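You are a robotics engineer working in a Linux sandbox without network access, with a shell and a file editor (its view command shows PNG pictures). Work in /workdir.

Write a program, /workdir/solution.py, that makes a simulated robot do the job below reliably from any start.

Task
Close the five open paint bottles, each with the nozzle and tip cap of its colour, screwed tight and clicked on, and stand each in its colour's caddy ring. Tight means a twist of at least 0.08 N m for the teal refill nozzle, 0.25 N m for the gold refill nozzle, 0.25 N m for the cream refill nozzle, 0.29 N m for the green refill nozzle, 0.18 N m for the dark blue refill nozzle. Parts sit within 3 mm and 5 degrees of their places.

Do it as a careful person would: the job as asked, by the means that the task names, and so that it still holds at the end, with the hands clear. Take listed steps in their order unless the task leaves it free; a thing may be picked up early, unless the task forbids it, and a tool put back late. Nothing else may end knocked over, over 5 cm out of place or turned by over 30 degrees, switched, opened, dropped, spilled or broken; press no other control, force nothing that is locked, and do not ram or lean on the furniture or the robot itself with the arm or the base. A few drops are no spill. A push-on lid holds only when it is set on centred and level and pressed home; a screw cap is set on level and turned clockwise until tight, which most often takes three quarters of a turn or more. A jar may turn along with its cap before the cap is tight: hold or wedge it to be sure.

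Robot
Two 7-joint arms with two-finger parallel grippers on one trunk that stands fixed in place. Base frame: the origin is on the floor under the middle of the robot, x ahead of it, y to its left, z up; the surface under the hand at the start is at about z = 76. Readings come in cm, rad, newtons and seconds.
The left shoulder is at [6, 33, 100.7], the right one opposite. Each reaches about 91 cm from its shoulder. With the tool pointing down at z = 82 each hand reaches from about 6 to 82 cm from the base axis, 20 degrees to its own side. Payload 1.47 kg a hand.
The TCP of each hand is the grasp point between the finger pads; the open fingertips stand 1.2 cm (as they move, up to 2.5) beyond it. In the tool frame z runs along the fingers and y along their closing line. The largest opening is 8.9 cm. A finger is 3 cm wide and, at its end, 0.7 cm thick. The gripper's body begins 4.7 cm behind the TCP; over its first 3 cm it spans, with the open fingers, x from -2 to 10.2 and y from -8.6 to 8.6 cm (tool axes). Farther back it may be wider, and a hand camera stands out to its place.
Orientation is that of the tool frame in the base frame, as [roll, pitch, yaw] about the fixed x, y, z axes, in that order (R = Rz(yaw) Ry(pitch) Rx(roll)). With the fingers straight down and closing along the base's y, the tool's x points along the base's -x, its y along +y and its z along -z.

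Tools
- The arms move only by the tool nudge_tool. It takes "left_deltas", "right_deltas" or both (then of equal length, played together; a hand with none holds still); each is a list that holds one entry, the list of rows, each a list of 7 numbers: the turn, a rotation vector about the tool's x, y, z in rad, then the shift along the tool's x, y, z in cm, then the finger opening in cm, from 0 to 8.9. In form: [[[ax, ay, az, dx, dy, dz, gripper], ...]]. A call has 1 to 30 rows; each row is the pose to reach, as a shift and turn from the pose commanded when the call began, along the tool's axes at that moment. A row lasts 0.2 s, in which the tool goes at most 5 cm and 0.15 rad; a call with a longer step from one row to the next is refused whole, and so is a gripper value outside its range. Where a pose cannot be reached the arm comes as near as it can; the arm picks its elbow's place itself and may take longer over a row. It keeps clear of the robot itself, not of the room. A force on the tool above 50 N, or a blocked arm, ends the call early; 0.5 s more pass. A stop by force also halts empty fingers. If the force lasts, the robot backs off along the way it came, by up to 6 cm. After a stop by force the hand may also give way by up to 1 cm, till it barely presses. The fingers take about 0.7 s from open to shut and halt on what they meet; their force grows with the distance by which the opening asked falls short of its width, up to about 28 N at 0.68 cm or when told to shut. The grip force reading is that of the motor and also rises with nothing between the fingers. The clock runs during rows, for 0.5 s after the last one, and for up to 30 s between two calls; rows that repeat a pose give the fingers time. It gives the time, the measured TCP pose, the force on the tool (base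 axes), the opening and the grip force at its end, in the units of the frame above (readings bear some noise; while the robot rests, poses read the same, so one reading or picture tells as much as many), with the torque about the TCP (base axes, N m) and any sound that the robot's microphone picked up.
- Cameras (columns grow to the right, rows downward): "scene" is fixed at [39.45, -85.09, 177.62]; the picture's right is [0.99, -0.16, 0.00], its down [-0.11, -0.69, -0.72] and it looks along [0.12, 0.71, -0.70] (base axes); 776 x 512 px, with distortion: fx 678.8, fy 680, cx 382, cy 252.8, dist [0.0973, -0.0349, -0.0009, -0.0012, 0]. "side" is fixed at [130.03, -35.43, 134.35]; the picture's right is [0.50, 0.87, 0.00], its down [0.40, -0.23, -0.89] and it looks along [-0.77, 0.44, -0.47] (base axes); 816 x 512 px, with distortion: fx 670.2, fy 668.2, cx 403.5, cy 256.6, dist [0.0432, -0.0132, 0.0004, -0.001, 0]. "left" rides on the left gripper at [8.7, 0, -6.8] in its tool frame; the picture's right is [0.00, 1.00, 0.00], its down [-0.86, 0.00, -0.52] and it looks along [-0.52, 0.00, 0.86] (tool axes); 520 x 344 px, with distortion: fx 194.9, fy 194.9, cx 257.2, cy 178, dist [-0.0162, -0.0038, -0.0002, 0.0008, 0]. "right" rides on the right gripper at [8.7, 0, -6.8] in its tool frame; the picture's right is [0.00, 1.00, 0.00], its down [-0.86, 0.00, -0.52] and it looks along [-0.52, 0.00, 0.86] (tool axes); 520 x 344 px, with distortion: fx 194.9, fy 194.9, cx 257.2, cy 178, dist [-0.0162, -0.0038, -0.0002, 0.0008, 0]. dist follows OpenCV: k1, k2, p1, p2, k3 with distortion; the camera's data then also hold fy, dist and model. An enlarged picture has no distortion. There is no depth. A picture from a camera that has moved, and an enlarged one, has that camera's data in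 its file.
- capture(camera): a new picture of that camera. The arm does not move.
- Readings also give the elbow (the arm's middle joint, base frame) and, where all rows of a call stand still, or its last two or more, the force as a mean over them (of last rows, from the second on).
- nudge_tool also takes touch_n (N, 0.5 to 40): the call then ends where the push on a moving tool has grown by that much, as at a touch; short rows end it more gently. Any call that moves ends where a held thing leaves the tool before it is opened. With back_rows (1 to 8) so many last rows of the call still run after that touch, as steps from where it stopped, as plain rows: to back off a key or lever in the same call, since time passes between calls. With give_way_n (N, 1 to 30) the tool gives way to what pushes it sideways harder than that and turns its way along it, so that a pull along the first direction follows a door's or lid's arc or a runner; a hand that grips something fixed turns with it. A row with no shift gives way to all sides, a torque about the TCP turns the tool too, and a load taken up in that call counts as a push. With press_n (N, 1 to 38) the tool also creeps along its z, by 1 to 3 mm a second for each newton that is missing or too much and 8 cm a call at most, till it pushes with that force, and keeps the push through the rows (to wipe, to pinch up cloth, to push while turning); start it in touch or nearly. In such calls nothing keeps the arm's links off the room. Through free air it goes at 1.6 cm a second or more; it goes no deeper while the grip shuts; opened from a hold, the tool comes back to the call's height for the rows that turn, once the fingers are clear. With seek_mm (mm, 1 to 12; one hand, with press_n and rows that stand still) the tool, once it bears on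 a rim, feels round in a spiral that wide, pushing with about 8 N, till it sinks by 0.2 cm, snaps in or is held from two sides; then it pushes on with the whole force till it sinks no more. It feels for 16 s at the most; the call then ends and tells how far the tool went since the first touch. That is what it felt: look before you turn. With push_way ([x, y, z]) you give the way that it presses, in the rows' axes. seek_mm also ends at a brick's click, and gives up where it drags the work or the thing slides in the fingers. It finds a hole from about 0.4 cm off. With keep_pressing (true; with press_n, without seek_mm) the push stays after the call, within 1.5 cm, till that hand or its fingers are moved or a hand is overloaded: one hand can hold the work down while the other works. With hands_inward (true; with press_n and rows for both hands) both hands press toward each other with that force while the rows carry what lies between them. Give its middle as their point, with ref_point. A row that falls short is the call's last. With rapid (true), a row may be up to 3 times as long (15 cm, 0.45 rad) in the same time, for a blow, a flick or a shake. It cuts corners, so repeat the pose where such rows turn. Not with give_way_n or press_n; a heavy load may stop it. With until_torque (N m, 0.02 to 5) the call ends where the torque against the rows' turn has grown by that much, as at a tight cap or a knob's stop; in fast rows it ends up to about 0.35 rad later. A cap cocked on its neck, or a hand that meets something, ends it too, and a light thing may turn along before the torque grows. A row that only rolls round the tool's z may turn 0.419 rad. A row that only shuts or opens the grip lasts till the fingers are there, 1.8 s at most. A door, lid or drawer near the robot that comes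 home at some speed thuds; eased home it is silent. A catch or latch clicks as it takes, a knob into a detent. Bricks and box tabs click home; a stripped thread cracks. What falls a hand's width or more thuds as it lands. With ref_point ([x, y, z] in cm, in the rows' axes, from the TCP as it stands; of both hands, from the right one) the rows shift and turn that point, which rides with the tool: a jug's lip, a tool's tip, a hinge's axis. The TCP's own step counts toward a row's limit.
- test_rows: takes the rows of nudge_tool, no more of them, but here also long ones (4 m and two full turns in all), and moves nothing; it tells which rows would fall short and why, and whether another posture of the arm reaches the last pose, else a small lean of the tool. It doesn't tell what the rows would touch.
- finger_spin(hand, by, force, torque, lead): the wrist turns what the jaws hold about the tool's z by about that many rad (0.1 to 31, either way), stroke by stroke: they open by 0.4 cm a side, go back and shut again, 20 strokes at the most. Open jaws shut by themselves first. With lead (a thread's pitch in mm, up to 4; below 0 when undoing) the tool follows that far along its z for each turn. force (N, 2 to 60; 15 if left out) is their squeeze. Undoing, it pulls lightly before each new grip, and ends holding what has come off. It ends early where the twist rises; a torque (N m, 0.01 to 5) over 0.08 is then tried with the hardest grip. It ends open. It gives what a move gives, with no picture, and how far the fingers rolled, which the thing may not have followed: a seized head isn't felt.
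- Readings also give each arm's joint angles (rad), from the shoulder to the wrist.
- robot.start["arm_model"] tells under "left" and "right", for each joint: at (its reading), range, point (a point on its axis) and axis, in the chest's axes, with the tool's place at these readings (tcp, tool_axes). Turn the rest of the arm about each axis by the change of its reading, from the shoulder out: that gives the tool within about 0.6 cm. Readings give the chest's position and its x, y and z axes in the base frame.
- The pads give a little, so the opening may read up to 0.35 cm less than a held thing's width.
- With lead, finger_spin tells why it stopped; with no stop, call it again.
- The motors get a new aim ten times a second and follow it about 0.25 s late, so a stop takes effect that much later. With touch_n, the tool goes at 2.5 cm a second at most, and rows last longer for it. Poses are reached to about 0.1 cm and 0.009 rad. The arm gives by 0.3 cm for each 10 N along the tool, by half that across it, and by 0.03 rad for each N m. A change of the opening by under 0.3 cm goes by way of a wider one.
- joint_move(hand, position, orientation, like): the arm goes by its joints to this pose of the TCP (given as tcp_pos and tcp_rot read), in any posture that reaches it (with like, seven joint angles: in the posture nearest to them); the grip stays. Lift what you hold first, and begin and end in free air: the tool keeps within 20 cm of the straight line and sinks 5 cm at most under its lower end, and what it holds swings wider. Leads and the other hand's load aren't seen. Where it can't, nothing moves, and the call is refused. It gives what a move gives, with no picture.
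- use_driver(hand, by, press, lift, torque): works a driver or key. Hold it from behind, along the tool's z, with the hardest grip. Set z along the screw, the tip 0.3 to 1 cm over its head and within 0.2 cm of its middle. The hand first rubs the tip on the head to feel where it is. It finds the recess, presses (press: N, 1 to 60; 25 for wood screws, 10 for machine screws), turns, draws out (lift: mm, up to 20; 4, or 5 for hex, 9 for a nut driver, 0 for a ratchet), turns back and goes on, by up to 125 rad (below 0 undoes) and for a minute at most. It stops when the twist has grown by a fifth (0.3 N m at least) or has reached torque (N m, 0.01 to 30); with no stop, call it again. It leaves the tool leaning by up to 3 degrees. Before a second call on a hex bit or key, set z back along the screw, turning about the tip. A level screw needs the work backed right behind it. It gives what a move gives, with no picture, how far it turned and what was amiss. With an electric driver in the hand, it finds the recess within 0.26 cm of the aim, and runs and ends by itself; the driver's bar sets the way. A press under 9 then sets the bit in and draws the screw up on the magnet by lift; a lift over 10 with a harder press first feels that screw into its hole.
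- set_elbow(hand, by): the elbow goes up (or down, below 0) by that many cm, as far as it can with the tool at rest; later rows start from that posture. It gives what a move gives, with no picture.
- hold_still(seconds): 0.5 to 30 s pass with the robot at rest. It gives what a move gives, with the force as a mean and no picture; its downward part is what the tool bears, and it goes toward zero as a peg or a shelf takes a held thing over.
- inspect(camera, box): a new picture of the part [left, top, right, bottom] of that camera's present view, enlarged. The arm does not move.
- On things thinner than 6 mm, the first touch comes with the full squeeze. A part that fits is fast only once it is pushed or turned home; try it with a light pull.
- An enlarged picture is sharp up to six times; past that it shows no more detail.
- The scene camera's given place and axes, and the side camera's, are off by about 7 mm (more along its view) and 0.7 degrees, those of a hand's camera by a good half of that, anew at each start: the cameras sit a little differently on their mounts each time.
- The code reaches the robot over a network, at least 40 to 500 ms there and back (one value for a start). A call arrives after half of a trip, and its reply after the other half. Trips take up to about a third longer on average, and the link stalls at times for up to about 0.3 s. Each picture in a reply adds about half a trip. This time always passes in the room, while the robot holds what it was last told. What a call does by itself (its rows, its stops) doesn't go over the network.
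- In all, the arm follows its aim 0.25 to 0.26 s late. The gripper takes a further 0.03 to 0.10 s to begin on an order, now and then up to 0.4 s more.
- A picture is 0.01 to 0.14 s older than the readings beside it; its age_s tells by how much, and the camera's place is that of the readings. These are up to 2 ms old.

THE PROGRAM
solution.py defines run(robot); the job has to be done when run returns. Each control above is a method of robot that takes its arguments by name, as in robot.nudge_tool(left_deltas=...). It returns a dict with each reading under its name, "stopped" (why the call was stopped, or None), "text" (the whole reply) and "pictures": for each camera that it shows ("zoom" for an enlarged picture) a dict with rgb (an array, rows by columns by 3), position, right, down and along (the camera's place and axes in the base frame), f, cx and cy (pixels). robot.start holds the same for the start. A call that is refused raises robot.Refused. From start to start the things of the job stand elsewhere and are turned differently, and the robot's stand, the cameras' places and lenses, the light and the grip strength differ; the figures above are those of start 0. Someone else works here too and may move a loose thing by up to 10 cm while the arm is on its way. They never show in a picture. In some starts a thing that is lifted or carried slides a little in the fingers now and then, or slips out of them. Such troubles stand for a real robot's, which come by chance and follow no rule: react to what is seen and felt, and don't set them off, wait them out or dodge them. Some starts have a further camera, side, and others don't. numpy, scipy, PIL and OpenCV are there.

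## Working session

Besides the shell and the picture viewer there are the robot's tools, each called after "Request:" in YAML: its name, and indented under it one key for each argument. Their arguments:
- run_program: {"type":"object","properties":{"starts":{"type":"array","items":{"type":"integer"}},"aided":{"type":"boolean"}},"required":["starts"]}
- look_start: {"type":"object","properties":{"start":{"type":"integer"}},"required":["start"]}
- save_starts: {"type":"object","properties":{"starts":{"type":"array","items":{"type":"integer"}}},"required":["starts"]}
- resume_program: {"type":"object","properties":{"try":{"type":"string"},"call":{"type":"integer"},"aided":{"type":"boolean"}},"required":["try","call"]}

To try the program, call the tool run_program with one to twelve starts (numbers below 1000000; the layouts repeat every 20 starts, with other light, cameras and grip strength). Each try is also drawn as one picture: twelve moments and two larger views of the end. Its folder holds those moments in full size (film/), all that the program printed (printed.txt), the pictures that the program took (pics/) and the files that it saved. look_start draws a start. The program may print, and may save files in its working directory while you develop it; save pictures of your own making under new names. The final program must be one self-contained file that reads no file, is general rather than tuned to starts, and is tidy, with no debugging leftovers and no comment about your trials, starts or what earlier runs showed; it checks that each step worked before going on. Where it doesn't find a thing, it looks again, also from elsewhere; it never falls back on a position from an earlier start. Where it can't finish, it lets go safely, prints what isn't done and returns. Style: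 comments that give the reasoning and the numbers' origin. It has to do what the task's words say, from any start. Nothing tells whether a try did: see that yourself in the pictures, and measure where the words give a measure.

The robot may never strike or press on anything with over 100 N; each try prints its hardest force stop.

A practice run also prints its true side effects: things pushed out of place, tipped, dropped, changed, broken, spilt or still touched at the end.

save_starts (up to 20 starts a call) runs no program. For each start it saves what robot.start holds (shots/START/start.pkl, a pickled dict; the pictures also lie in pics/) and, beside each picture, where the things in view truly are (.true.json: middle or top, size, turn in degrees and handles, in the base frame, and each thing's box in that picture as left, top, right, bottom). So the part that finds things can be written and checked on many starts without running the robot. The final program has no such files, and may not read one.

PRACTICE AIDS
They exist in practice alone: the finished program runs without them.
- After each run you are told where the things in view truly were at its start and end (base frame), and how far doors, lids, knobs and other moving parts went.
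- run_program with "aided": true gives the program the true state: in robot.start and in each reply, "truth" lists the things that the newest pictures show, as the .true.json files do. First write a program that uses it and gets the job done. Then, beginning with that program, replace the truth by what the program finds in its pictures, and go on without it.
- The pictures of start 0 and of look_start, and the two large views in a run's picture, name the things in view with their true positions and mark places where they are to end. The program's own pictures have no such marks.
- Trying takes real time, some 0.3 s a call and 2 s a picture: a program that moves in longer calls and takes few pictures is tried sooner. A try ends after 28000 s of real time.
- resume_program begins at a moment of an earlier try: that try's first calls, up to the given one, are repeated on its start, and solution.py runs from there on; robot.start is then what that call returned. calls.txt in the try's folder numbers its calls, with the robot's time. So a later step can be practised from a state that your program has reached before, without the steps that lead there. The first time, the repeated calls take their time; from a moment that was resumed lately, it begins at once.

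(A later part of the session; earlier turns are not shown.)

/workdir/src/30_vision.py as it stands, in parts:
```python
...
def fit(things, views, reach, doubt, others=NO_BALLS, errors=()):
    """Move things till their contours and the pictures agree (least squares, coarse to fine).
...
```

Request:
run_program:
  starts: [201,202,203,204,206,209,210,212,214,215]
  aided: true

```text
start 201: the program ran to its end; ended at 1916 s after 1100 calls; force stops 0; side effects: none; picture: runs/014_start201/film.png
truly, at the start (base frame, cm): bottle caddy middle [63.0, 5.0, 79.0], turned -90.0 degrees; teal refill bottle middle [52.0, 16.6, 82.9], turned 17.0 degrees; gold refill bottle middle [65.0, 49.2, 78.2], turned 167.0 degrees; cream refill bottle middle [69.4, 35.9, 82.9], turned -94.0 degrees; green refill bottle middle [38.1, 16.9, 82.9], turned 77.0 degrees; dark blue refill bottle middle [46.8, 30.8, 82.9], turned 154.0 degrees; teal refill nozzle middle [51.0, -14.6, 78.9], turned -170.0 degrees; teal tip cap middle [54.0, -2.8, 77.9], turned 161.0 degrees; gold refill nozzle middle [71.8, 7.1, 78.1], turned 86.0 degrees; gold tip cap middle [38.2, 1.9, 77.9], turned -41.0 degrees; cream refill nozzle middle [59.3, -27.1, 78.9], turned -36.0 degrees; cream tip cap middle [43.7, -17.7, 78.7], turned 18.0 degrees; green refill nozzle middle [55.3, -9.4, 78.9], turned -4.0 degrees; green tip cap middle [34.7, -8.8, 77.1], turned -9.0 degrees; dark blue refill nozzle middle [51.0, -24.8, 78.9], turned -121.0 degrees; dark blue tip cap middle [48.4, -9.5, 77.9], turned -171.0 degrees
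truly, at the end (base frame, cm): bottle caddy middle [63.0, 5.0, 79.0], turned -90.0 degrees; teal refill bottle middle [63.0, 17.0, 84.1], turned -3.0 degrees; gold refill bottle middle [50.3, 8.3, 82.9], turned 18.0 degrees; cream refill bottle middle [63.0, 5.0, 84.1], turned -123.0 degrees; green refill bottle middle [63.0, -1.0, 84.1], turned 10.0 degrees; dark blue refill bottle middle [62.9, -7.0, 84.1], turned -161.0 degrees; teal refill nozzle middle [63.0, 17.0, 91.2], turned 137.0 degrees; teal tip cap middle [63.0, 17.0, 92.8], turned 163.0 degrees; gold refill nozzle middle [50.3, 8.3, 90.0], turned -115.0 degrees; gold tip cap middle [53.2, 6.7, 77.4], turned 57.0 degrees; cream refill nozzle middle [63.0, 5.0, 91.2], turned 164.0 degrees; cream tip cap middle [63.0, 5.0, 92.8], turned 120.0 degrees; green refill nozzle middle [63.0, -1.0, 91.2], turned -124.0 degrees; green tip cap middle [63.0, -1.0, 92.8], turned -149.0 degrees; dark blue refill nozzle middle [62.9, -7.0, 91.2], turned -173.0 degrees; dark blue tip cap middle [62.9, -7.0, 92.8], turned -50.0 degrees
green: the fingers did not close on the green nozzle.
gold: the left arm fell short.
gold: the fingers did not close on the gold cap.
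gold: the fingers did not close on the gold cap.
gold: the gold cap has not been found.
ABORT too much trouble
calls 1101 real 3294 cpu 332

start 202: the program ran to its end; ended at 1826 s after 1100 calls; force stops 0; side effects: none; picture: runs/014_start202/film.png
truly, at the start (base frame, cm): bottle caddy middle [66.5, 11.0, 79.0], turned 99.0 degrees; teal refill bottle middle [40.7, 18.2, 82.9], turned -76.0 degrees; gold refill bottle middle [69.9, 47.2, 82.9], turned -82.0 degrees; cream refill bottle middle [62.9, 48.5, 82.9], turned 131.0 degrees; green refill bottle middle [54.8, 19.3, 82.9], turned -139.0 degrees; dark blue refill bottle middle [48.0, 58.4, 78.2], turned 177.0 degrees; teal refill nozzle middle [47.0, -36.4, 78.1], turned 76.0 degrees; teal tip cap middle [41.0, -10.0, 77.9], turned 73.0 degrees; gold refill nozzle middle [75.7, -15.8, 76.9], turned -139.0 degrees; gold tip cap middle [50.3, -14.1, 77.9], turned 7.0 degrees; cream refill nozzle middle [63.4, -14.7, 78.9], turned -92.0 degrees; cream tip cap middle [49.7, -32.1, 77.1], turned -127.0 degrees; green refill nozzle middle [48.5, 4.0, 78.9], turned 114.0 degrees; green tip cap middle [46.7, -31.6, 77.1], turned -148.0 degrees; dark blue refill nozzle middle [56.7, -29.9, 78.1], turned -79.0 degrees; dark blue tip cap middle [51.6, -8.6, 77.9], turned 148.0 degrees
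truly, at the end (base frame, cm): bottle caddy middle [66.5, 11.0, 79.0], turned 99.0 degrees; teal refill bottle middle [68.3, -0.9, 84.1], turned -176.0 degrees; gold refill bottle middle [69.9, 47.2, 82.9], turned -82.0 degrees; cream refill bottle middle [66.5, 11.0, 84.1], turned -92.0 degrees; green refill bottle middle [65.6, 16.9, 84.1], turned -116.0 degrees; dark blue refill bottle middle [64.6, 22.9, 84.1], turned 55.0 degrees; teal refill nozzle middle [68.3, -0.9, 91.2], turned -37.0 degrees; teal tip cap middle [68.3, -0.9, 92.8], turned -89.0 degrees; gold refill nozzle middle [75.7, -15.8, 76.9], turned -139.0 degrees; gold tip cap middle [50.3, -14.1, 77.9], turned 7.0 degrees; cream refill nozzle middle [66.5, 11.0, 91.2], turned 23.0 degrees; cream tip cap middle [66.5, 11.0, 92.8], turned 74.0 degrees; green refill nozzle middle [65.6, 16.9, 91.2], turned -17.0 degrees; green tip cap middle [65.6, 16.9, 92.8], turned 161.0 degrees; dark blue refill nozzle middle [64.6, 22.9, 91.2], turned 112.0 degrees; dark blue tip cap middle [64.6, 22.9, 92.8], turned 163.0 degrees
teal: the teal cap slipped in the fingers.
teal: the teal cap will not go on.
cream: the cream nozzle slipped in the fingers.
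gold: the gold nozzle has not been found.
gold: the gold nozzle has not been found.
Not done: gold.
ABORT too many calls
calls 1101 real 3051 cpu 312

start 203: the program ran to its end; ended at 1587 s after 916 calls; force stops 0; side effects: none; picture: runs/014_start203/film.png
truly, at the start (base frame, cm): bottle caddy middle [68.6, 10.9, 79.0], turned -92.0 degrees; teal refill bottle middle [59.6, 17.6, 82.9], turned 154.0 degrees; gold refill bottle middle [72.3, 44.5, 82.9], turned 111.0 degrees; cream refill bottle middle [66.0, 33.0, 82.9], turned 152.0 degrees; green refill bottle middle [44.3, 14.4, 82.9], turned 10.0 degrees; dark blue refill bottle middle [54.2, 26.7, 82.9], turned 142.0 degrees; teal refill nozzle middle [55.6, -3.9, 78.9], turned -143.0 degrees; teal tip cap middle [56.5, -15.0, 77.9], turned 105.0 degrees; gold refill nozzle middle [73.1, -16.9, 78.9], turned -103.0 degrees; gold tip cap middle [53.7, 5.3, 77.9], turned 93.0 degrees; cream refill nozzle middle [81.3, 3.5, 76.9], turned -111.0 degrees; cream tip cap middle [56.9, -23.0, 77.9], turned -130.0 degrees; green refill nozzle middle [44.2, -0.7, 78.9], turned -8.0 degrees; green tip cap middle [56.8, 5.2, 77.9], turned 19.0 degrees; dark blue refill nozzle middle [40.0, -15.4, 78.1], turned -160.0 degrees; dark blue tip cap middle [47.9, -17.9, 78.7], turned 89.0 degrees
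truly, at the end (base frame, cm): bottle caddy middle [68.6, 10.9, 79.0], turned -92.0 degrees; teal refill bottle middle [69.1, 23.0, 84.1], turned 144.0 degrees; gold refill bottle middle [68.9, 17.0, 84.1], turned 119.0 degrees; cream refill bottle middle [51.9, 14.9, 82.9], turned -49.0 degrees; green refill bottle middle [68.4, 4.8, 84.1], turned -42.0 degrees; dark blue refill bottle middle [68.4, -1.1, 84.1], turned 152.0 degrees; teal refill nozzle middle [69.1, 23.0, 91.2], turned 67.0 degrees; teal tip cap middle [69.1, 23.0, 92.8], turned -132.0 degrees; gold refill nozzle middle [68.9, 17.0, 91.2], turned 124.0 degrees; gold tip cap middle [68.9, 17.0, 92.8], turned 103.0 degrees; cream refill nozzle middle [81.3, 3.5, 76.9], turned -111.0 degrees; cream tip cap middle [56.9, -23.0, 77.9], turned -130.0 degrees; green refill nozzle middle [68.4, 4.8, 91.2], turned 168.0 degrees; green tip cap middle [68.4, 4.8, 92.8], turned -12.0 degrees; dark blue refill nozzle middle [68.4, -1.1, 91.2], turned 30.0 degrees; dark blue tip cap middle [68.4, -1.1, 92.8], turned 107.0 degrees
cream: the cream nozzle cannot be moved.
cream: the cream nozzle cannot be moved.
cream: the cream nozzle cannot be moved.
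cream: the cream nozzle cannot be moved.
cream: the cream nozzle cannot be moved.
Not done: cream.
calls 916 real 2796 cpu 276

start 204: the program ran to its end; ended at 2045 s after 1100 calls; force stops 0; side effects: refill green nozzle is still touched; picture: runs/014_start204/film.png
truly, at the start (base frame, cm): bottle caddy middle [73.0, 15.0, 79.0], turned -90.0 degrees; teal refill bottle middle [61.4, 47.0, 82.9], turned 157.0 degrees; gold refill bottle middle [76.8, 44.3, 82.9], turned 105.0 degrees; cream refill bottle middle [82.1, 26.6, 82.6], turned -78.0 degrees; green refill bottle middle [68.2, 47.3, 82.9], turned 9.0 degrees; dark blue refill bottle middle [64.8, 22.7, 82.9], turned -146.0 degrees; teal refill nozzle middle [62.5, 2.0, 78.9], turned 109.0 degrees; teal tip cap middle [50.4, -6.3, 77.9], turned 51.0 degrees; gold refill nozzle middle [68.3, -25.4, 78.1], turned 99.0 degrees; gold tip cap middle [64.7, 16.2, 77.9], turned -174.0 degrees; cream refill nozzle middle [77.3, -18.9, 78.9], turned -114.0 degrees; cream tip cap middle [52.5, 13.5, 77.9], turned -3.0 degrees; green refill nozzle middle [61.5, 10.6, 78.9], turned 155.0 degrees; green tip cap middle [55.4, -25.1, 77.1], turned 81.0 degrees; dark blue refill nozzle middle [47.5, 10.5, 78.9], turned -129.0 degrees; dark blue tip cap middle [48.9, 4.3, 77.9], turned 4.0 degrees
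truly, at the end (base frame, cm): bottle caddy middle [73.0, 15.0, 79.0], turned -90.0 degrees; teal refill bottle middle [73.0, 27.0, 84.1], turned 178.0 degrees; gold refill bottle middle [73.0, 20.9, 84.1], turned -91.0 degrees; cream refill bottle middle [73.1, 15.0, 84.1], turned 65.0 degrees; green refill bottle middle [73.0, 9.1, 87.6], turned 46.0 degrees; dark blue refill bottle middle [73.0, 3.1, 84.1], turned 174.0 degrees; teal refill nozzle middle [73.0, 27.0, 91.2], turned -6.0 degrees; teal tip cap middle [73.0, 27.0, 92.8], turned 60.0 degrees; gold refill nozzle middle [73.0, 20.9, 91.2], turned -55.0 degrees; gold tip cap middle [73.0, 20.9, 92.8], turned 10.0 degrees; cream refill nozzle middle [73.1, 15.0, 91.2], turned -169.0 degrees; cream tip cap middle [73.1, 15.0, 92.8], turned 83.0 degrees; green refill nozzle middle [73.0, 9.1, 94.7], turned 59.0 degrees; green tip cap middle [73.0, 9.2, 96.3], turned -108.0 degrees; dark blue refill nozzle middle [73.0, 3.1, 91.2], turned 34.0 degrees; dark blue tip cap middle [73.0, 3.1, 92.8], turned -7.0 degrees
gold: the gold cap will not go on.
gold: the gold cap will not go on.
ABORT too many calls
calls 1102 real 3201 cpu 224

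start 206: the program ran to its end; ended at 2226 s after 1048 calls; force stops 0; side effects: none; picture: runs/014_start206/film.png
truly, at the start (base frame, cm): bottle caddy middle [67.3, -4.0, 79.0], turned -89.0 degrees; teal refill bottle middle [58.2, 6.9, 82.9], turned -48.0 degrees; gold refill bottle middle [65.6, 23.0, 82.9], turned -148.0 degrees; cream refill bottle middle [73.3, 28.9, 82.9], turned -22.0 degrees; green refill bottle middle [48.0, 39.8, 78.2], turned 18.0 degrees; dark blue refill bottle middle [44.9, 10.6, 82.9], turned 171.0 degrees; teal refill nozzle middle [54.1, -41.2, 78.9], turned -125.0 degrees; teal tip cap middle [51.7, -6.1, 77.9], turned 10.0 degrees; gold refill nozzle middle [64.7, -28.9, 78.9], turned -36.0 degrees; gold tip cap middle [56.7, -19.3, 77.9], turned 58.0 degrees; cream refill nozzle middle [63.0, -40.2, 78.9], turned -71.0 degrees; cream tip cap middle [44.2, -15.4, 77.9], turned 142.0 degrees; green refill nozzle middle [57.4, -1.1, 78.9], turned 166.0 degrees; green tip cap middle [56.5, -10.3, 77.9], turned 157.0 degrees; dark blue refill nozzle middle [44.5, -4.9, 78.9], turned -17.0 degrees; dark blue tip cap middle [44.7, -31.9, 77.9], turned 86.0 degrees
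truly, at the end (base frame, cm): bottle caddy middle [67.3, -4.0, 79.0], turned -89.0 degrees; teal refill bottle middle [67.0, 8.0, 84.1], turned -74.0 degrees; gold refill bottle middle [67.3, 2.0, 84.1], turned -117.0 degrees; cream refill bottle middle [67.3, -4.1, 84.1], turned 73.0 degrees; green refill bottle middle [67.4, -9.9, 84.1], turned -132.0 degrees; dark blue refill bottle middle [44.6, 10.6, 82.9], turned 171.0 degrees; teal refill nozzle middle [67.0, 8.0, 91.2], turned 131.0 degrees; teal tip cap middle [67.0, 8.0, 92.8], turned 4.0 degrees; gold refill nozzle middle [67.3, 2.0, 91.2], turned -166.0 degrees; gold tip cap middle [67.3, 2.0, 92.8], turned 165.0 degrees; cream refill nozzle middle [67.3, -4.1, 91.2], turned -153.0 degrees; cream tip cap middle [67.3, -4.1, 92.8], turned -73.0 degrees; green refill nozzle middle [67.4, -9.9, 91.2], turned -26.0 degrees; green tip cap middle [67.4, -9.9, 92.8], turned 124.0 degrees; dark blue refill nozzle middle [44.6, 10.6, 90.0], turned 136.0 degrees; dark blue tip cap middle [44.6, 10.6, 91.6], turned 132.0 degrees
dark blue: the dark blue cap is not where it should be.
dark blue: the dark blue cap cannot be moved.
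dark blue: the dark blue cap cannot be moved.
dark blue: the dark blue cap has not been found.
dark blue: the dark blue cap cannot be moved.
Not done: dark blue.
calls 1048 real 3480 cpu 333

start 209: the program ran to its end; ended at 1970 s after 1100 calls; force stops 0; side effects: none; picture: runs/014_start209/film.png
truly, at the start (base frame, cm): bottle caddy middle [73.0, 5.0, 79.0], turned -90.0 degrees; teal refill bottle middle [51.8, 21.2, 82.9], turned 45.0 degrees; gold refill bottle middle [67.6, 40.3, 82.9], turned -140.0 degrees; cream refill bottle middle [75.5, 25.6, 82.9], turned 40.0 degrees; green refill bottle middle [57.2, 42.4, 82.9], turned 88.0 degrees; dark blue refill bottle middle [61.9, 5.5, 82.9], turned 53.0 degrees; teal refill nozzle middle [44.9, -4.6, 78.1], turned -29.0 degrees; teal tip cap middle [56.8, -6.3, 77.9], turned 76.0 degrees; gold refill nozzle middle [76.0, -14.6, 78.9], turned -162.0 degrees; gold tip cap middle [45.8, 5.6, 77.1], turned -104.0 degrees; cream refill nozzle middle [73.4, -19.7, 78.9], turned 127.0 degrees; cream tip cap middle [51.1, -13.4, 77.9], turned -21.0 degrees; green refill nozzle middle [62.9, -26.0, 78.9], turned 91.0 degrees; green tip cap middle [68.5, -26.6, 77.9], turned 85.0 degrees; dark blue refill nozzle middle [61.5, -17.4, 78.9], turned -5.0 degrees; dark blue tip cap middle [51.5, -35.6, 77.1], turned -41.0 degrees
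truly, at the end (base frame, cm): bottle caddy middle [72.9, 5.0, 79.0], turned -90.0 degrees; teal refill bottle middle [73.0, 17.0, 84.1], turned -3.0 degrees; gold refill bottle middle [53.9, 11.0, 82.9], turned -171.0 degrees; cream refill bottle middle [73.0, 5.0, 84.1], turned -81.0 degrees; green refill bottle middle [72.9, -0.9, 84.1], turned 9.0 degrees; dark blue refill bottle middle [72.9, -6.9, 84.1], turned 72.0 degrees; teal refill nozzle middle [73.0, 17.0, 91.2], turned 153.0 degrees; teal tip cap middle [73.0, 17.0, 92.8], turned 65.0 degrees; gold refill nozzle middle [53.9, 11.0, 90.0], turned 68.0 degrees; gold tip cap middle [57.2, 11.5, 77.4], turned -93.0 degrees; cream refill nozzle middle [73.0, 5.0, 91.2], turned -71.0 degrees; cream tip cap middle [73.0, 5.0, 92.8], turned -143.0 degrees; green refill nozzle middle [72.9, -0.9, 91.2], turned -169.0 degrees; green tip cap middle [72.9, -0.9, 92.8], turned 70.0 degrees; dark blue refill nozzle middle [72.9, -6.9, 91.2], turned 157.0 degrees; dark blue tip cap middle [72.9, -6.9, 92.8], turned 112.0 degrees
dark blue: the dark blue bottle will not go on.
gold: the gold cap will not go on.
gold: the gold cap has not been found.
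gold: the gold cap has not been found.
ABORT too many calls
calls 1102 real 3293 cpu 330

start 210: the program ran to its end; ended at 1963 s after 1100 calls; force stops 0; side effects: refill teal on the floor; refill teal nozzle on the floor; refill cream is still touched; picture: runs/014_start210/film.png
truly, at the start (base frame, cm): bottle caddy middle [67.8, -9.3, 79.0], turned -85.0 degrees; teal refill bottle middle [58.1, 32.1, 82.9], turned -174.0 degrees; gold refill bottle middle [71.7, 22.7, 82.9], turned 26.0 degrees; cream refill bottle middle [70.7, 31.0, 82.9], turned 53.0 degrees; green refill bottle middle [46.2, 4.5, 82.9], turned 35.0 degrees; dark blue refill bottle middle [43.7, 25.9, 82.9], turned -141.0 degrees; teal refill nozzle middle [53.0, -8.5, 78.9], turned -172.0 degrees; teal tip cap middle [41.6, -32.0, 77.9], turned -19.0 degrees; gold refill nozzle middle [68.1, -43.2, 78.9], turned -7.0 degrees; gold tip cap middle [59.2, -39.5, 77.9], turned -2.0 degrees; cream refill nozzle middle [71.2, -37.4, 78.9], turned 9.0 degrees; cream tip cap middle [43.8, -29.5, 77.9], turned -173.0 degrees; green refill nozzle middle [57.4, -17.2, 78.9], turned -127.0 degrees; green tip cap middle [48.1, -14.6, 77.9], turned -47.0 degrees; dark blue refill nozzle middle [48.4, -4.0, 78.9], turned 118.0 degrees; dark blue tip cap middle [59.3, -44.7, 76.6], turned 179.0 degrees
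truly, at the end (base frame, cm): bottle caddy middle [67.8, -9.3, 79.0], turned -85.0 degrees; teal refill bottle middle [-2.2, 33.9, 2.2], turned -88.0 degrees; gold refill bottle middle [67.2, -3.2, 84.1], turned -44.0 degrees; cream refill bottle middle [56.6, 13.6, 82.9], turned 43.0 degrees; green refill bottle middle [46.0, 4.5, 82.9], turned 34.0 degrees; dark blue refill bottle middle [43.7, 25.8, 82.9], turned -140.0 degrees; teal refill nozzle middle [4.9, 34.1, 2.2], turned 92.0 degrees; teal tip cap middle [56.8, 29.4, 77.9], turned 21.0 degrees; gold refill nozzle middle [67.2, -3.2, 91.2], turned 92.0 degrees; gold tip cap middle [67.2, -3.2, 92.8], turned 30.0 degrees; cream refill nozzle middle [56.6, 13.6, 90.5], turned 44.0 degrees; cream tip cap middle [43.8, -29.5, 77.9], turned -173.0 degrees; green refill nozzle middle [46.0, 4.5, 90.0], turned 77.0 degrees; green tip cap middle [47.8, 2.4, 77.9], turned 171.0 degrees; dark blue refill nozzle middle [43.7, 25.8, 90.0], turned -22.0 degrees; dark blue tip cap middle [12.0, 10.9, 5.2], turned -115.0 degrees
green: the fingers did not close on the green cap.
green: the green cap will not go on.
dark blue: the dark blue cap will not go on.
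dark blue: the dark blue cap is not where it should be.
teal: the teal bottle is not where it should be.
teal: the teal bottle has not been found.
ABORT too much trouble
calls 1101 real 3518 cpu 468

start 212: the program ran to its end; ended at 1791 s after 1089 calls; force stops 0; side effects: none; picture: runs/014_start212/film.png
truly, at the start (base frame, cm): bottle caddy middle [64.1, -5.2, 79.0], turned -91.0 degrees; teal refill bottle middle [56.0, 25.6, 82.9], turned -81.0 degrees; gold refill bottle middle [65.3, 30.9, 82.9], turned -82.0 degrees; cream refill bottle middle [69.3, 23.7, 82.9], turned -30.0 degrees; green refill bottle middle [48.3, 29.3, 82.9], turned 147.0 degrees; dark blue refill bottle middle [55.7, -7.5, 82.9], turned -94.0 degrees; teal refill nozzle middle [34.3, -34.1, 78.1], turned 73.0 degrees; teal tip cap middle [49.3, -3.1, 77.9], turned 118.0 degrees; gold refill nozzle middle [65.3, -33.3, 78.9], turned -167.0 degrees; gold tip cap middle [43.9, 6.3, 77.9], turned 74.0 degrees; cream refill nozzle middle [76.8, -11.2, 76.9], turned -84.0 degrees; cream tip cap middle [55.5, -38.3, 77.9], turned 61.0 degrees; green refill nozzle middle [49.2, -39.1, 78.9], turned -77.0 degrees; green tip cap middle [56.5, 1.2, 77.9], turned 92.0 degrees; dark blue refill nozzle middle [50.8, -16.6, 78.9], turned -134.0 degrees; dark blue tip cap middle [38.4, -29.0, 77.9], turned -144.0 degrees
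truly, at the end (base frame, cm): bottle caddy middle [64.1, -5.2, 79.0], turned -91.0 degrees; teal refill bottle middle [64.3, 6.9, 84.1], turned -160.0 degrees; gold refill bottle middle [64.1, 0.9, 84.1], turned -172.0 degrees; cream refill bottle middle [50.0, 9.8, 82.9], turned 12.0 degrees; green refill bottle middle [64.0, -11.2, 84.1], turned 160.0 degrees; dark blue refill bottle middle [64.0, -17.2, 84.1], turned -100.0 degrees; teal refill nozzle middle [64.3, 6.9, 91.2], turned -50.0 degrees; teal tip cap middle [64.3, 6.9, 92.8], turned 32.0 degrees; gold refill nozzle middle [64.1, 0.9, 91.2], turned 113.0 degrees; gold tip cap middle [64.1, 0.9, 92.8], turned 142.0 degrees; cream refill nozzle middle [76.8, -11.2, 76.9], turned -84.0 degrees; cream tip cap middle [55.5, -38.3, 77.9], turned 61.0 degrees; green refill nozzle middle [64.0, -11.2, 91.2], turned -17.0 degrees; green tip cap middle [64.0, -11.2, 92.8], turned 172.0 degrees; dark blue refill nozzle middle [64.0, -17.2, 91.2], turned 42.0 degrees; dark blue tip cap middle [64.0, -17.2, 92.8], turned -110.0 degrees
green: the green nozzle slipped in the fingers.
While clearing up, the green nozzle did not come down on the mat.
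cream: the cream nozzle cannot be moved.
While clearing up, the green nozzle did not come down on the mat.
gold: the green nozzle slipped in the fingers.
While clearing up, the green nozzle is not where it should be.
cream: the cream nozzle cannot be moved.
cream: the cream nozzle cannot be moved.
cream: the cream nozzle cannot be moved.
cream: the cream nozzle cannot be moved.
ABORT too much trouble
calls 1089 real 3109 cpu 337

start 214: the program ran to its end; ended at 1794 s after 967 calls; force stops 0; side effects: none; picture: runs/014_start214/film.png
truly, at the start (base frame, cm): bottle caddy middle [73.8, -1.4, 79.0], turned 89.0 degrees; teal refill bottle middle [49.5, 47.8, 78.2], turned -175.0 degrees; gold refill bottle middle [69.7, 29.5, 82.9], turned -36.0 degrees; cream refill bottle middle [68.7, 44.2, 78.2], turned 166.0 degrees; green refill bottle middle [42.9, 9.9, 82.9], turned -34.0 degrees; dark blue refill bottle middle [48.6, 19.8, 82.9], turned 159.0 degrees; teal refill nozzle middle [62.7, -22.3, 78.9], turned -9.0 degrees; teal tip cap middle [56.2, -16.1, 77.9], turned 21.0 degrees; gold refill nozzle middle [67.0, -43.6, 76.9], turned 51.0 degrees; gold tip cap middle [49.7, 12.1, 77.9], turned -128.0 degrees; cream refill nozzle middle [69.1, -32.5, 78.9], turned -44.0 degrees; cream tip cap middle [43.4, -32.1, 77.9], turned -135.0 degrees; green refill nozzle middle [62.4, 9.9, 78.9], turned -2.0 degrees; green tip cap middle [50.7, -9.9, 77.9], turned 149.0 degrees; dark blue refill nozzle middle [45.5, -6.0, 78.9], turned -170.0 degrees; dark blue tip cap middle [54.3, -12.8, 77.9], turned -11.0 degrees
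truly, at the end (base frame, cm): bottle caddy middle [73.8, -1.4, 79.0], turned 89.0 degrees; teal refill bottle middle [73.7, -13.4, 84.1], turned -59.0 degrees; gold refill bottle middle [73.8, -7.4, 84.1], turned -74.0 degrees; cream refill bottle middle [73.8, -1.4, 84.1], turned -12.0 degrees; green refill bottle middle [74.0, 4.6, 84.1], turned -102.0 degrees; dark blue refill bottle middle [73.9, 10.6, 84.1], turned -126.0 degrees; teal refill nozzle middle [73.7, -13.4, 91.2], turned -135.0 degrees; teal tip cap middle [73.7, -13.4, 92.8], turned -167.0 degrees; gold refill nozzle middle [73.8, -7.4, 91.2], turned -79.0 degrees; gold tip cap middle [73.8, -7.4, 92.8], turned -135.0 degrees; cream refill nozzle middle [73.8, -1.4, 91.2], turned -80.0 degrees; cream tip cap middle [73.8, -1.4, 92.8], turned 52.0 degrees; green refill nozzle middle [74.0, 4.6, 91.2], turned 132.0 degrees; green tip cap middle [74.0, 4.6, 92.8], turned 128.0 degrees; dark blue refill nozzle middle [73.9, 10.6, 91.2], turned 136.0 degrees; dark blue tip cap middle [73.9, 10.6, 92.8], turned 170.0 degrees
teal: the fingers did not close on the teal nozzle.
teal: the teal bottle does not sit right.
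All five bottles are closed and in their rings.
calls 967 real 2985 cpu 247

start 215: the program ran to its end; ended at 1721 s after 777 calls; force stops 0; side effects: none; picture: runs/014_start215/film.png
truly, at the start (base frame, cm): bottle caddy middle [68.0, 0.0, 79.0], turned -90.0 degrees; teal refill bottle middle [50.0, 9.4, 82.9], turned -43.0 degrees; gold refill bottle middle [76.8, 26.3, 82.6], turned 178.0 degrees; cream refill bottle middle [64.7, 31.0, 82.9], turned -164.0 degrees; green refill bottle middle [59.1, 14.0, 82.9], turned -167.0 degrees; dark blue refill bottle middle [51.1, 46.4, 78.2], turned -180.0 degrees; teal refill nozzle middle [58.1, -34.0, 78.9], turned -118.0 degrees; teal tip cap middle [58.4, -39.1, 77.1], turned 89.0 degrees; gold refill nozzle middle [74.9, -27.5, 78.9], turned -4.0 degrees; gold tip cap middle [44.3, 13.4, 77.9], turned -101.0 degrees; cream refill nozzle middle [66.9, -20.4, 78.9], turned 25.0 degrees; cream tip cap middle [55.2, -2.8, 77.9], turned -90.0 degrees; green refill nozzle middle [63.4, -33.5, 78.9], turned 119.0 degrees; green tip cap middle [52.4, -3.4, 77.9], turned 57.0 degrees; dark blue refill nozzle middle [56.4, -25.8, 78.9], turned 94.0 degrees; dark blue tip cap middle [59.6, -9.9, 77.9], turned 163.0 degrees
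truly, at the end (base frame, cm): bottle caddy middle [68.0, 0.0, 79.0], turned -90.0 degrees; teal refill bottle middle [67.9, 12.0, 84.1], turned -65.0 degrees; gold refill bottle middle [68.1, 5.9, 84.1], turned -36.0 degrees; cream refill bottle middle [68.0, -0.1, 84.1], turned 158.0 degrees; green refill bottle middle [67.9, -6.0, 84.1], turned 155.0 degrees; dark blue refill bottle middle [67.9, -12.0, 84.1], turned -8.0 degrees; teal refill nozzle middle [67.9, 12.0, 91.2], turned 67.0 degrees; teal tip cap middle [67.9, 12.0, 92.8], turned -174.0 degrees; gold refill nozzle middle [68.1, 5.9, 91.2], turned -53.0 degrees; gold tip cap middle [68.1, 5.9, 92.8], turned -10.0 degrees; cream refill nozzle middle [68.0, -0.1, 91.2], turned -109.0 degrees; cream tip cap middle [68.0, -0.1, 92.8], turned -89.0 degrees; green refill nozzle middle [67.9, -6.0, 91.2], turned -111.0 degrees; green tip cap middle [67.9, -6.0, 92.8], turned 8.0 degrees; dark blue refill nozzle middle [67.9, -12.0, 91.2], turned -161.0 degrees; dark blue tip cap middle [67.9, -12.0, 92.8], turned 173.0 degrees
All five bottles are closed and in their rings.
calls 777 real 2775 cpu 146
```

```bash
cd /workdir
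cat > dev/tr.sh <<'E'
#!/bin/bash
# dev/tr.sh RUN N [before] : the lines before the Nth TROUBLE
f=/workdir/runs/$1/log.txt; n=$(grep -n TROUBLE $f | sed -n "$2p" | cut -d: -f1); b=${3:-25}
sed -n "$((n-b>0?n-b:1)),$((n+${4:-0}))p" $f | sed 's/array//g; s/  */ /g; s/\[ /[/g; s/ \]/]/g; s/nudge //; s/0\.\([0-9]\)/.\1/g' | cut -c1-${W:-200}
E
chmod +x dev/tr.sh; for s in 201 202 203 204 206 209 210 212 214 215; do echo "== $s"; grep -n TROUBLE runs/014_start$s/log.txt | sed 's/ *TROUBLE//' | cut -c1-70 | tr '\n' ';'; echo; done; dev/tr.sh 014_start204 1 42
```

```text
== 201
249: the fingers did not close on the green nozzle;939: the left arm fell short;952: there is no way to carry the gold cap on;955: there is no way to carry the gold cap on;958: there is no way to carry the gold cap on;980: the fingers did not close on the gold cap;1050: the fingers did not close on the gold cap;1289: the gold cap has not been found;
== 202
349: the teal cap slipped in the fingers;468: the teal cap will not go on;480: there is no way to carry the teal cap on;483: there is no way to carry the teal cap on;486: there is no way to carry the teal cap on;604: the cream nozzle slipped in the fingers;850: the gold nozzle has not been found;1239: the gold nozzle has not been found;
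== 203
714: the cream nozzle cannot be moved;936: the cream nozzle cannot be moved;995: the cream nozzle cannot be moved;1053: the cream nozzle cannot be moved;1112: the cream nozzle cannot be moved;
== 204
1055: the gold cap will not go on;1188: the gold cap will not go on;
== 206
370: the dark blue cap is not where it should be;442: the dark blue cap cannot be moved;1102: the dark blue cap cannot be moved;1157: the dark blue cap has not been found;1213: the dark blue cap cannot be moved;
== 209
244: the dark blue bottle will not go on;1142: the gold cap will not go on;1153: there is no way to carry the gold cap on;1156: there is no way to carry the gold cap on;1159: there is no way to carry the gold cap on;1221: the gold cap has not been found;1320: the gold cap has not been found;
== 210
156: the fingers did not close on the green cap;277: the green cap will not go on;286: there is no way to carry the green cap on;289: there is no way to carry the green cap on;292: there is no way to carry the green cap on;504: the dark blue cap will not go on;516: there is no way to carry the dark blue cap on;519: there is no way to carry the dark blue cap on;522: there is no way to carry the dark blue cap on;597: the dark blue cap is not where it should be;778: the teal bottle is not where it should be;870: the teal bottle has not been found;
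== 212
448: the green nozzle slipped in the fingers;460: the green nozzle did not come down on the mat;522: the cream nozzle cannot be moved;535: the green nozzle did not come down on the mat;548: the green nozzle slipped in the fingers;569: the green nozzle is not where it should be;813: the cream nozzle cannot be moved;1085: the cream nozzle cannot be moved;1174: the cream nozzle cannot be moved;1233: the cream nozzle cannot be moved;
== 214
671: the fingers did not close on the teal nozzle;1160: the teal bottle does not sit right;
== 215

 grasp left cost 1.5 lean 0 dip 0 h 2.7
 #747 t1479 l 5r [0. 0. 0. -0. -0. -1.2 0.] -> [64.75 16.29 8.72] F [-.3, -.3, .5] T .02 g 1.21 q7 2.693 
 > back_out left (2359)
 #748 t1480 l 3r [0. 0. 0. 0. 0. -1.5 0.] {'touch_n': 8} -> [64.83 16.31 82.25] F [.1, -.5, -.3] T -.02 g 1.21 q7 2.683 
 M98 gold cap moved [-.03 .07 -.08] turn .8 rate .02/.6 err [.08 -.01 .03] tilt .7/0 age 0
 grasp left cost 1.5 lean 0 dip 0 h 2.7
 > carry left gold cap 3.6 2.92 (2362)
 #750 t1483 l 9r [0. -0. 0. 7.73 -6.24 -17.75 0.] -> [55.25 19.08 99.97] F [-.1, .5, -.5] T .0 g 1.21 q7 2.517 
 #751 t1485 l 5r [0. -.01 .09 -5.37 -7.67 .02 0.] -> [52.07 1.1 10.08] F [-.1, .7, -.5] T .02 g 1.21 q7 2.621 
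 #752 t1486 l 3r [-0. -0. 0. .08 .01 3.28 0.] -> [52.01 1.22 96.69] F [-.4, .6, .7] T .02 g 1.21 q7 2.642 
 > watch right (2371)
 #753 t1491 r 21r [.44 -.8 .94 17.41 -49.59 1.48 6.88] -> [55.16 -1.86 101.52] F [.3, .4, .0] T .0 g 6.86 q7 1.306 
 > line_up left (2380)
 M99 gold cap moved [.06 .31 -.01] turn .7 rate .05/.6 .36/.3 err [.32 .21 .09] tilt .7/1 age 0
 M99 gold bottle moved [.04 -.03 -.01] turn .0 rate .44/.9 .75/.8 err [.03 .07 -.03] tilt .0/0 age 0
 #756 t1494 l 5r [0. .01 -0. -.11 -.3 1.63 0.] -> [51.82 1.02 94.95] F [-.3, -.2, -.2] T -.01 g 1.21 q7 2.667 
 M100 gold cap moved [.08 .03 .03] turn .1 rate .04/.5 .48/.3 .04/.5 .34/.3 err [.3 .32 .03] tilt .3/0 age 0
 M100 gold bottle moved [.02 .01 .01] turn .0 rate .47/.9 .75/.8 .44/.9 .76/.8 err [.05 .08 -.02] tilt .0/0 age 0
 #759 t1495 l 2r [0. 0. -0. -.11 -.02 -.07 0.] -> [51.87 9.9 95.02] F [.5, .2, -.4] T .01 g 1.21 q7 2.669 
 #760 t1497 l 22r [0. 0. 0. .01 -.01 2.6 0.] {'touch_n': 3} -> [51.89 9.89 94.74] F [.0, .6, .7] T -.02 g 1.21 q7 2.672 stopped in row 6 (left hand): the force on the tool changed by as much as was as
 # off commanded [.03 .01 2.24]
 #761 t1499 l 6r [0. 0. 0. -.01 0. -1.98 0.] -> [51.87 9.9 96.79] F [.6, -.6, -.4] T .03 g 1.21 q7 2.66 
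 > line_up left (2395)
 M101 gold cap moved [-0. 0. -.01] turn .5 rate .02/.5 .37/.3 err [.23 .26 .07] tilt .3/0 age 0
 M101 gold bottle moved [-.02 .01 -0.] turn .0 rate .49/.9 .76/.8 err [.04 .08 -.03] tilt .0/0 age 0
 #764 t1502 l 5r [0. .01 0. .02 0. 1.62 0.] -> [51.8 9.91 95.14] F [1.0, -.8, .4] T .0 g 1.21 q7 2.669 
 M102 gold cap moved [.01 -0. .01] turn .2 rate .01/.5 .57/.3 .01/.5 .36/.3 err [.24 .29 .01] tilt .3/1 age 0
 M102 gold bottle moved [0. 0. .01] turn .0 rate .47/.8 .75/.8 .49/.9 .76/.8 err [.04 .09 -.02] tilt .0/0 age 0
 #767 t1504 l 2r [-0. 0. -0. -.03 .02 -.01 0.] -> [51.9 9.87 95.26] F [.5, .0, .3] T .0 g 1.21 q7 2.669 
 #768 t1506 l 22r [0. 0. 0. -.02 .02 2.6 0.] {'touch_n': 3} -> [51.98 9.77 94.77] F [-.4, .4, .1] T -.01 g 1.21 q7 2.674 stopped in row 7 (left hand): the force on the tool changed by as much as was a
 # off commanded [.08 -.13 2.21]
 #769 t1509 l 6r [0. 0. 0. .01 -.02 -1.96 0.] -> [51.86 9.83 96.67] F [-.1, .3, .3] T .0 g 1.21 q7 2.66 
 > line_up left (2413)
 M103 gold cap moved [.02 0. -.03] turn .2 rate .04/.5 .40/.3 err [.28 .34 .03] tilt .4/1 age 0
 M103 gold bottle moved [-.01 -0. -.01] turn .0 rate .50/1.0 .76/.8 err [.03 .08 -.03] tilt .0/0 age 0
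 #772 t1511 l 5r [-0. .01 -0. .07 .01 1.58 0.] -> [51.87 9.96 94.95] F [.1, -.3, -.6] T .0 g 1.21 q7 2.676 
 M104 gold cap moved [-.01 -0. .02] turn .4 rate .03/.5 .52/.3 .05/.5 .39/.3 err [.21 .28 .07] tilt .3/1 age 0
 M104 gold bottle moved [.02 -0. .02] turn .0 rate .49/.9 .75/.8 .50/1.0 .76/.8 err [.05 .08 -.01] tilt .0/0 age 0
 #775 t1513 l 2r [0. .01 -0. -.03 -0. -0. 0.] -> [51.88 9.9 95.] F [-.3, .0, -.6] T -.01 g 1.21 q7 2.684 
 #776 t1515 l 22r [0. 0. 0. -.06 .01 2.6 0.] {'touch_n': 3} -> [51.97 9.89 94.71] F [.3, -.7, -.2] T -.01 g 1.21 q7 2.686 stopped in row 6 (left hand): the force on the tool changed by as much as was 
 # off commanded [.06 .03 2.24]
 #777 t1516 l 6r [0. 0. 0. .05 -.01 -1.98 0.] -> [51.77 9.92 96.66] F [.3, .1, .4] T .0 g 1.21 q7 2.674 
 TROUBLE the gold cap will not go on
```

```bash
cd /workdir; sed -i 's#s/0\\.\\(\[0-9\]\\)/.\\1/g#s/\\([^0-9]\\)0\\.\\([0-9]\\)/\\1.\\2/g; s/stopped in row [0-9]* ([a-z ]*): the force on the tool changed.*/TOUCH/#' dev/tr.sh; cat dev/tr.sh dev/mt.py; python dev/mt.py 014_start204 97 98 99 100
```

```text
#!/bin/bash
# dev/tr.sh RUN N [before] : the lines before the Nth TROUBLE
f=/workdir/runs/$1/log.txt; n=$(grep -n TROUBLE $f | sed -n "$2p" | cut -d: -f1); b=${3:-25}
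sed -n "$((n-b>0?n-b:1)),$((n+${4:-0}))p" $f | sed 's/array//g; s/  */ /g; s/\[ /[/g; s/ \]/]/g; s/nudge //; s/\([^0-9]\)0\.\([0-9]\)/\1.\2/g; s/stopped in row [0-9]* ([a-z ]*): the force on the tool changed.*/TOUCH/' | cut -c1-${W:-200}
# python dev/mt.py RUNDIR n1 n2 ... : tile measure overlays, 3 pictures a row
import sys,cv2,numpy as np
ims=[]
for n in sys.argv[2:]:
    im=cv2.imread(f'/workdir/runs/{sys.argv[1]}/m/{int(n):03d}.jpg')
    for k in range(im.shape[1]//520):
        t=im[:,520*k:520*k+520].copy(); cv2.putText(t,n,(5,20),0,.7,(0,255,255),2); ims.append(t)
while len(ims)%3: ims.append(0*ims[0])
cv2.imwrite('/tmp/mt.png',np.vstack([np.hstack(ims[i:i+3]) for i in range(0,len(ims),3)]))
```

View /tmp/mt.png

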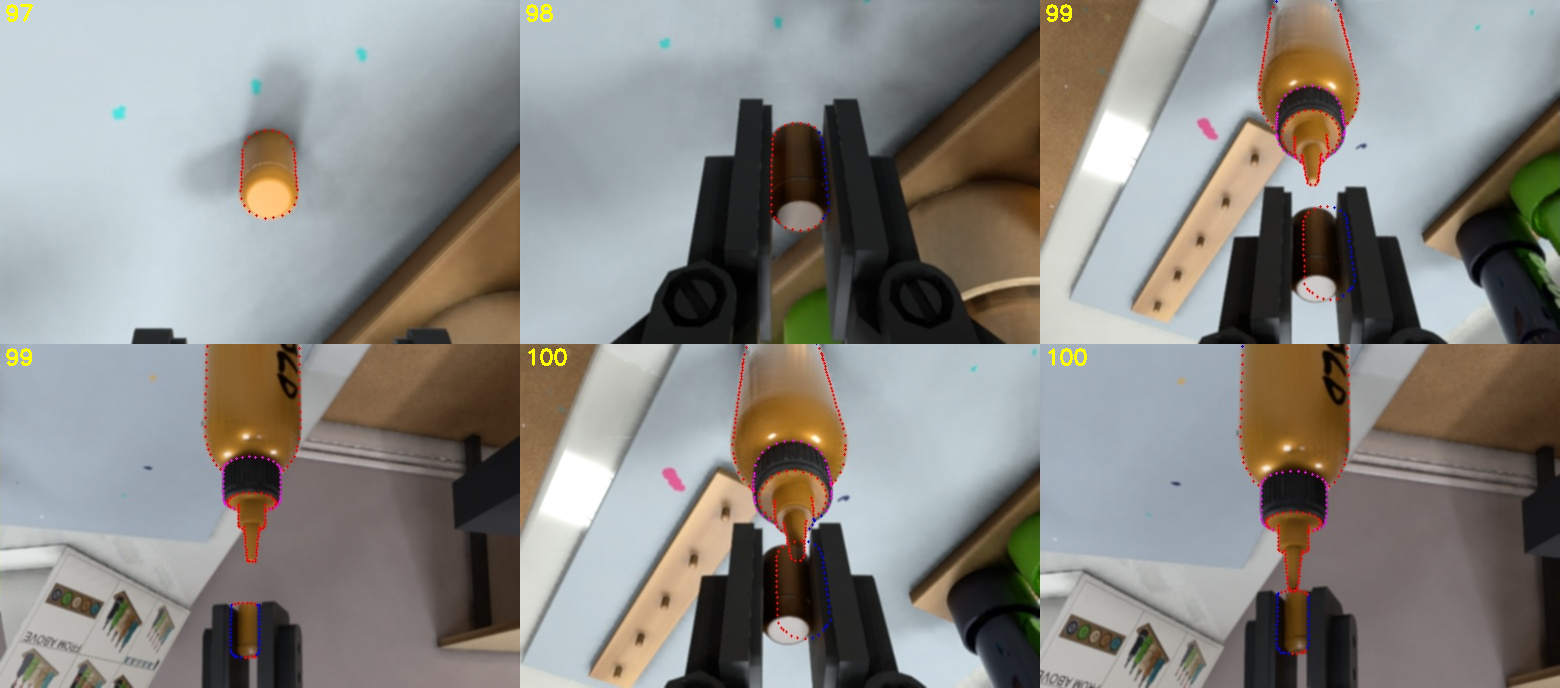

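```bash
cd /workdir; dev/tr.sh 014_start209 2 45 | grep -v '^ *#' | cut -c1-150 | head -14; echo; dev/tr.sh 014_start209 3 11 30 | cut -c1-170; echo ==210; dev/tr.sh 014_start210 1 10;  dev/tr.sh 014_start210 2 50 | grep -v '^ *#' | cut -c1-150 | head -22
```

```text
 > back_out left (2689)
 M104 gold cap moved [-.01 -.02 -.03] turn .1 rate .44/.4 err [.28 -.01 .09] tilt .2/0 age 0
 grasp left cost 1.5 lean 0 dip 0 h 2.7
 > carry left gold cap 3.6 2.92 (2692)
 > watch right (2701)
 > line_up left (2709)
 M105 gold cap moved [.06 -0. -.16] turn 3.2 rate .22/.4 .00/.0 err [.27 .04 .15] tilt 3.3/0 age 0
 M105 gold bottle moved [.08 -.03 .02] turn .0 rate .57/.9 .75/.8 err [.26 -.01 -.01] tilt .0/0 age 0
 M106 gold cap moved [.15 -0. -.13] turn 2.4 rate .23/.4 .00/.0 .34/.4 .00/.0 err [.01 -.04 .36] tilt 2.5/3 age 0
 M106 gold bottle moved [.01 0. .02] turn .0 rate .51/.8 .73/.8 .57/.9 .74/.8 err [.26 -0. .01] tilt .0/0 age 0
 > line_up left (2727)
 M107 gold cap moved [.2 .01 .06] turn 1.2 rate .24/.4 .00/.0 err [-.16 -0. .27] tilt 1.5/6 age 0
 M107 gold bottle moved [.01 -.03 -.01] turn .0 rate .58/.9 .74/.8 err [.28 -.04 -0.] tilt .0/0 age 0
 M108 gold cap moved [.01 0. -.03] turn .2 rate .29/.4 .00/.0 .24/.4 .00/.0 err [-.15 0. .25] tilt .2/7 age 0

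 TROUBLE the gold cap will not go on
> recover (2767)
 > back_out right (2767)
 #866 t1650 r 3r [0. 0. 0. -0. -0. -1.5 6.88] {'touch_n': 8} -> [57.6 -2.01 102.57] F [.2, -.3, -.3] T -.02 g 6.84 q7 1.365 
 > park right (2769)
 #867 t1656 r 21r [-.44 .79 -.94 13.27 43.42 -30.52 6.88] -> [24.1 -44.14 112.01] F [-.9, 1.2, .1] T .02 g 6.84 q7 -.185 
 > rescue left (2777)
 > back_out left (2777)
 #868 t1657 l 3r [0. 0. 0. -0. 0. -1.5 0.] {'touch_n': 8} -> [53.63 11.18 97.69] F [-.5, .4, .7] T -.01 g 1.19 q7 -2.545 
 > set_down left gold cap 2.99 (2779)
 > carry left gold cap 2.5 2.99 (2779)
 TROUBLE there is no way to carry the gold cap on
 > set_down left gold cap 2.99 (2779)
 > carry left gold cap 2.5 2.99 (2779)
 TROUBLE there is no way to carry the gold cap on
 > set_down left gold cap 2.99 (2779)
 > carry left gold cap 2.5 2.99 (2779)
 TROUBLE there is no way to carry the gold cap on
 #869 t1661 l 21r [0. 0. 0. 1.2 -.03 5.88 0.] {'touch_n': 3} -> [53.65 11.12 93.06] F [-.8, .6, .4] T .01 g 1.19 q7 -2.452 TOUCH
 # off commanded [-0. -.01 1.38]
 > let_go left 2.99 (2786)
 #870 t1662 l 1r [0. 0. 0. 0. 0. 0. 2.99] -> [53.65 11.12 93.05] F [.0, -.3, .2] T .01 g 3.01 q7 -2.452 heard: thud
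 > back_out left (2787)
 #871 t1665 l 7r [0. 0. 0. 0. 0. -4.5 2.99] {'touch_n': 8} -> [52.65 11.03 97.46] F [.3, -.2, -.7] T -.02 g 3.01 q7 -2.566 
 > park left (2790)
 #872 t1667 l 5r [0. 0. 0. 8.42 4.25 -4.28 2.99] -> [43.65 15.29 100.14] F [-.3, -.1, 1.0] T .0 g 3.01 q7 -2.939 
 #873 t1671 joint l -> [24. 43.98 112.02] F [-.1, -.1, .0] T .02 g 3.01 q7 -.176 
> survey (2794)
 > park left (2794)
 > park right (2794)
 #874 t1672 joint l -> [27.23 31.5 110.99] F [-.6, .3, .0] T .01 g 3.01 q7 .08 
 #877 t1675 joint l -> [34.26 6.52 110.96] F [-.6, -.3, -.1] T -.04 g 3.01 q7 1.018 
 #881 t1677 l 3r [0. -0. 0. 2.59 .01 2.21 2.99] -> [37.63 6.3 110.94] F [.5, .5, -.3] T .02 g 3.01 q7 .986 
 #883 t1678 l 3r [-0. 0. 0. -2.72 -3.47 -2.33 2.99] -> [34.43 9.97 111.02] F [.5, -.3, .7] T .03 g 3.01 q7 .939 
 #885 t1681 joint l -> [50.22 5.53 111.02] F [-.4, -.3, 1.0] T -.05 g 3.01 q7 .958 
 #888 t1683 joint l -> [62.28 6.52 110.99] F [.7, .3, .3] T .02 g 3.01 q7 .054 
 #891 t1685 joint l -> [62.21 33.57 111.06] F [-.5, -.4, .1] T -.01 g 3.01 q7 .429 
 #895 t1687 l 3r [-0. -0. -0. 2.99 1.38 .59 2.99] -> [65.56 33.53 111.01] F [.6, .1, .6] T .01 g 3.01 q7 .424 
 #897 t1688 l 3r [0. 0. 0. -1.61 -4.62 -.6 2.99] -> [62.2 37.03 111.03] F [.4, .3, -.4] T -.03 g 3.01 q7 .356 
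 #899 t1692 joint l -> [50.2 35.54 111.99] F [-.1, .0, .0] T .01 g 3.01 q7 -1.806 
 #902 t1695 joint l -> [48.61 23.78 106.64] F [.5, -.7, .0] T .0 g 3.01 q7 .161 
 #903 t1698 joint l -> [50.21 11.52 110.96] F [.0, .4, .7] T .0 g 3.01 q7 2.11 
==210
 > fit_on green cap (620)
 > take green cap (624)
 > clasp green cap (624)
 #148 t262 r 1r [0. 0. 0. 0. 0. 0. 2.92] -> [23.98 -43.96 111.94] F [.3, -.5, .4] T -.01 g 2.94 q7 -.176 
 #149 t266 joint r -> [48.1 -14.54 93.97] F [-.5, .1, -.7] T .0 g 2.94 q7 -2.731 
 #150 t268 r 4r [0. 0. 0. -0. -0. 6.5 2.92] -> [48.19 -14.58 87.35] F [.8, 1.2, -.6] T .0 g 2.94 q7 -2.587 
 M9 green cap moved [-.03 .17 -.02] turn .0 rate .92/1.0 err [.03 .25 -0.] tilt .0/0 age 0
 #152 t269 r 2r [0. 0. 0. .14 .1 .94 2.92] -> [47.97 -14.47 86.47] F [.8, .0, .5] T .01 g 2.94 q7 -2.566 
 #153 t273 r 13r [0. 0. -0. -.01 0. 6.99 2.92] {'touch_n': 4} -> [48.02 -14.5 79.53] F [.0, .3, .0] T -.03 g 2.94 q7 -2.4 
 #154 t274 r 1r [0. 0. 0. 0. 0. 0. 0.] -> [48.02 -14.46 79.56] F [.6, .0, -.4] T .0 g .02 q7 -2.391 
 TROUBLE the fingers did not close on the green cap
 > clasp green cap (862)
 M10 green cap moved [-.15 -.02 0.] turn .3 rate .94/1.0 err [-.04 .06 .06] tilt 90.2/88 age 0
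 grasp right cost 2.6 lean -90 dip 0 h 1.2
 > back_out right (894)
 M11 green cap moved [-.14 .11 -.16] turn .2 rate .64/.7 err [-.21 .11 .04] tilt 89.9/88 age 0
 grasp right cost 2.6 lean -90 dip 0 h 1.2
 > carry right green cap 3.6 2.92 (898)
 > watch left (911)
 > line_up right (918)
 M12 green cap moved [.15 .04 -.17] turn 2.0 rate .61/.6 .00/.0 err [.09 -.13 .09] tilt 2.3/178 age 0
 M12 green bottle moved [.06 -.21 -.19] turn .0 rate .55/.7 .60/.5 err [.1 -.21 -.08] tilt .0/0 age 0
 M13 green cap moved [.05 -.01 -.06] turn 2.7 rate .53/.6 .00/.0 .61/.7 .00/.0 err [.13 -.27 -0.] tilt 2.8/180 age 0
 M13 green bottle moved [.01 -.03 -.03] turn .0 rate .61/.7 .58/.5 .47/.7 .60/.5 err [.11 -.24 -.11] tilt .0/0 age 0
 > line_up right (935)
 M14 green cap moved [-.03 -0. .03] turn .2 rate .52/.7 .74/.4 err [.09 -.2 .03] tilt .3/177 age 0
 M14 green bottle moved [-.03 .02 .03] turn .0 rate .62/.6 .59/.5 err [.08 -.21 -.08] tilt .0/0 age 0
 M15 green cap moved [.02 -0. -.02] turn .3 rate .57/.6 .00/.0 .52/.7 .68/.4 err [.15 -.22 0.] tilt .4/178 age 0
 M15 green bottle moved [.01 -.03 -.05] turn .0 rate .65/.7 .59/.5 .60/.6 .60/.5 err [.09 -.24 -.13] tilt .0/0 age 0
 > line_up right (953)
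 M16 green cap moved [-.03 .03 .03] turn 1.4 rate .47/.6 .00/.0 err [.01 -.16 0.] tilt 1.1/178 age 0
 M16 green bottle moved [-.06 .09 .07] turn .0 rate .62/.7 .59/.5 err [.03 -.15 -.06] tilt .0/0 age 0
 M17 green cap moved [.06 -.01 -.07] turn 1.2 rate .57/.6 .00/.0 .61/.6 .00/.0 err [.09 -.29 -.05] tilt 1.5/177 age 0
```

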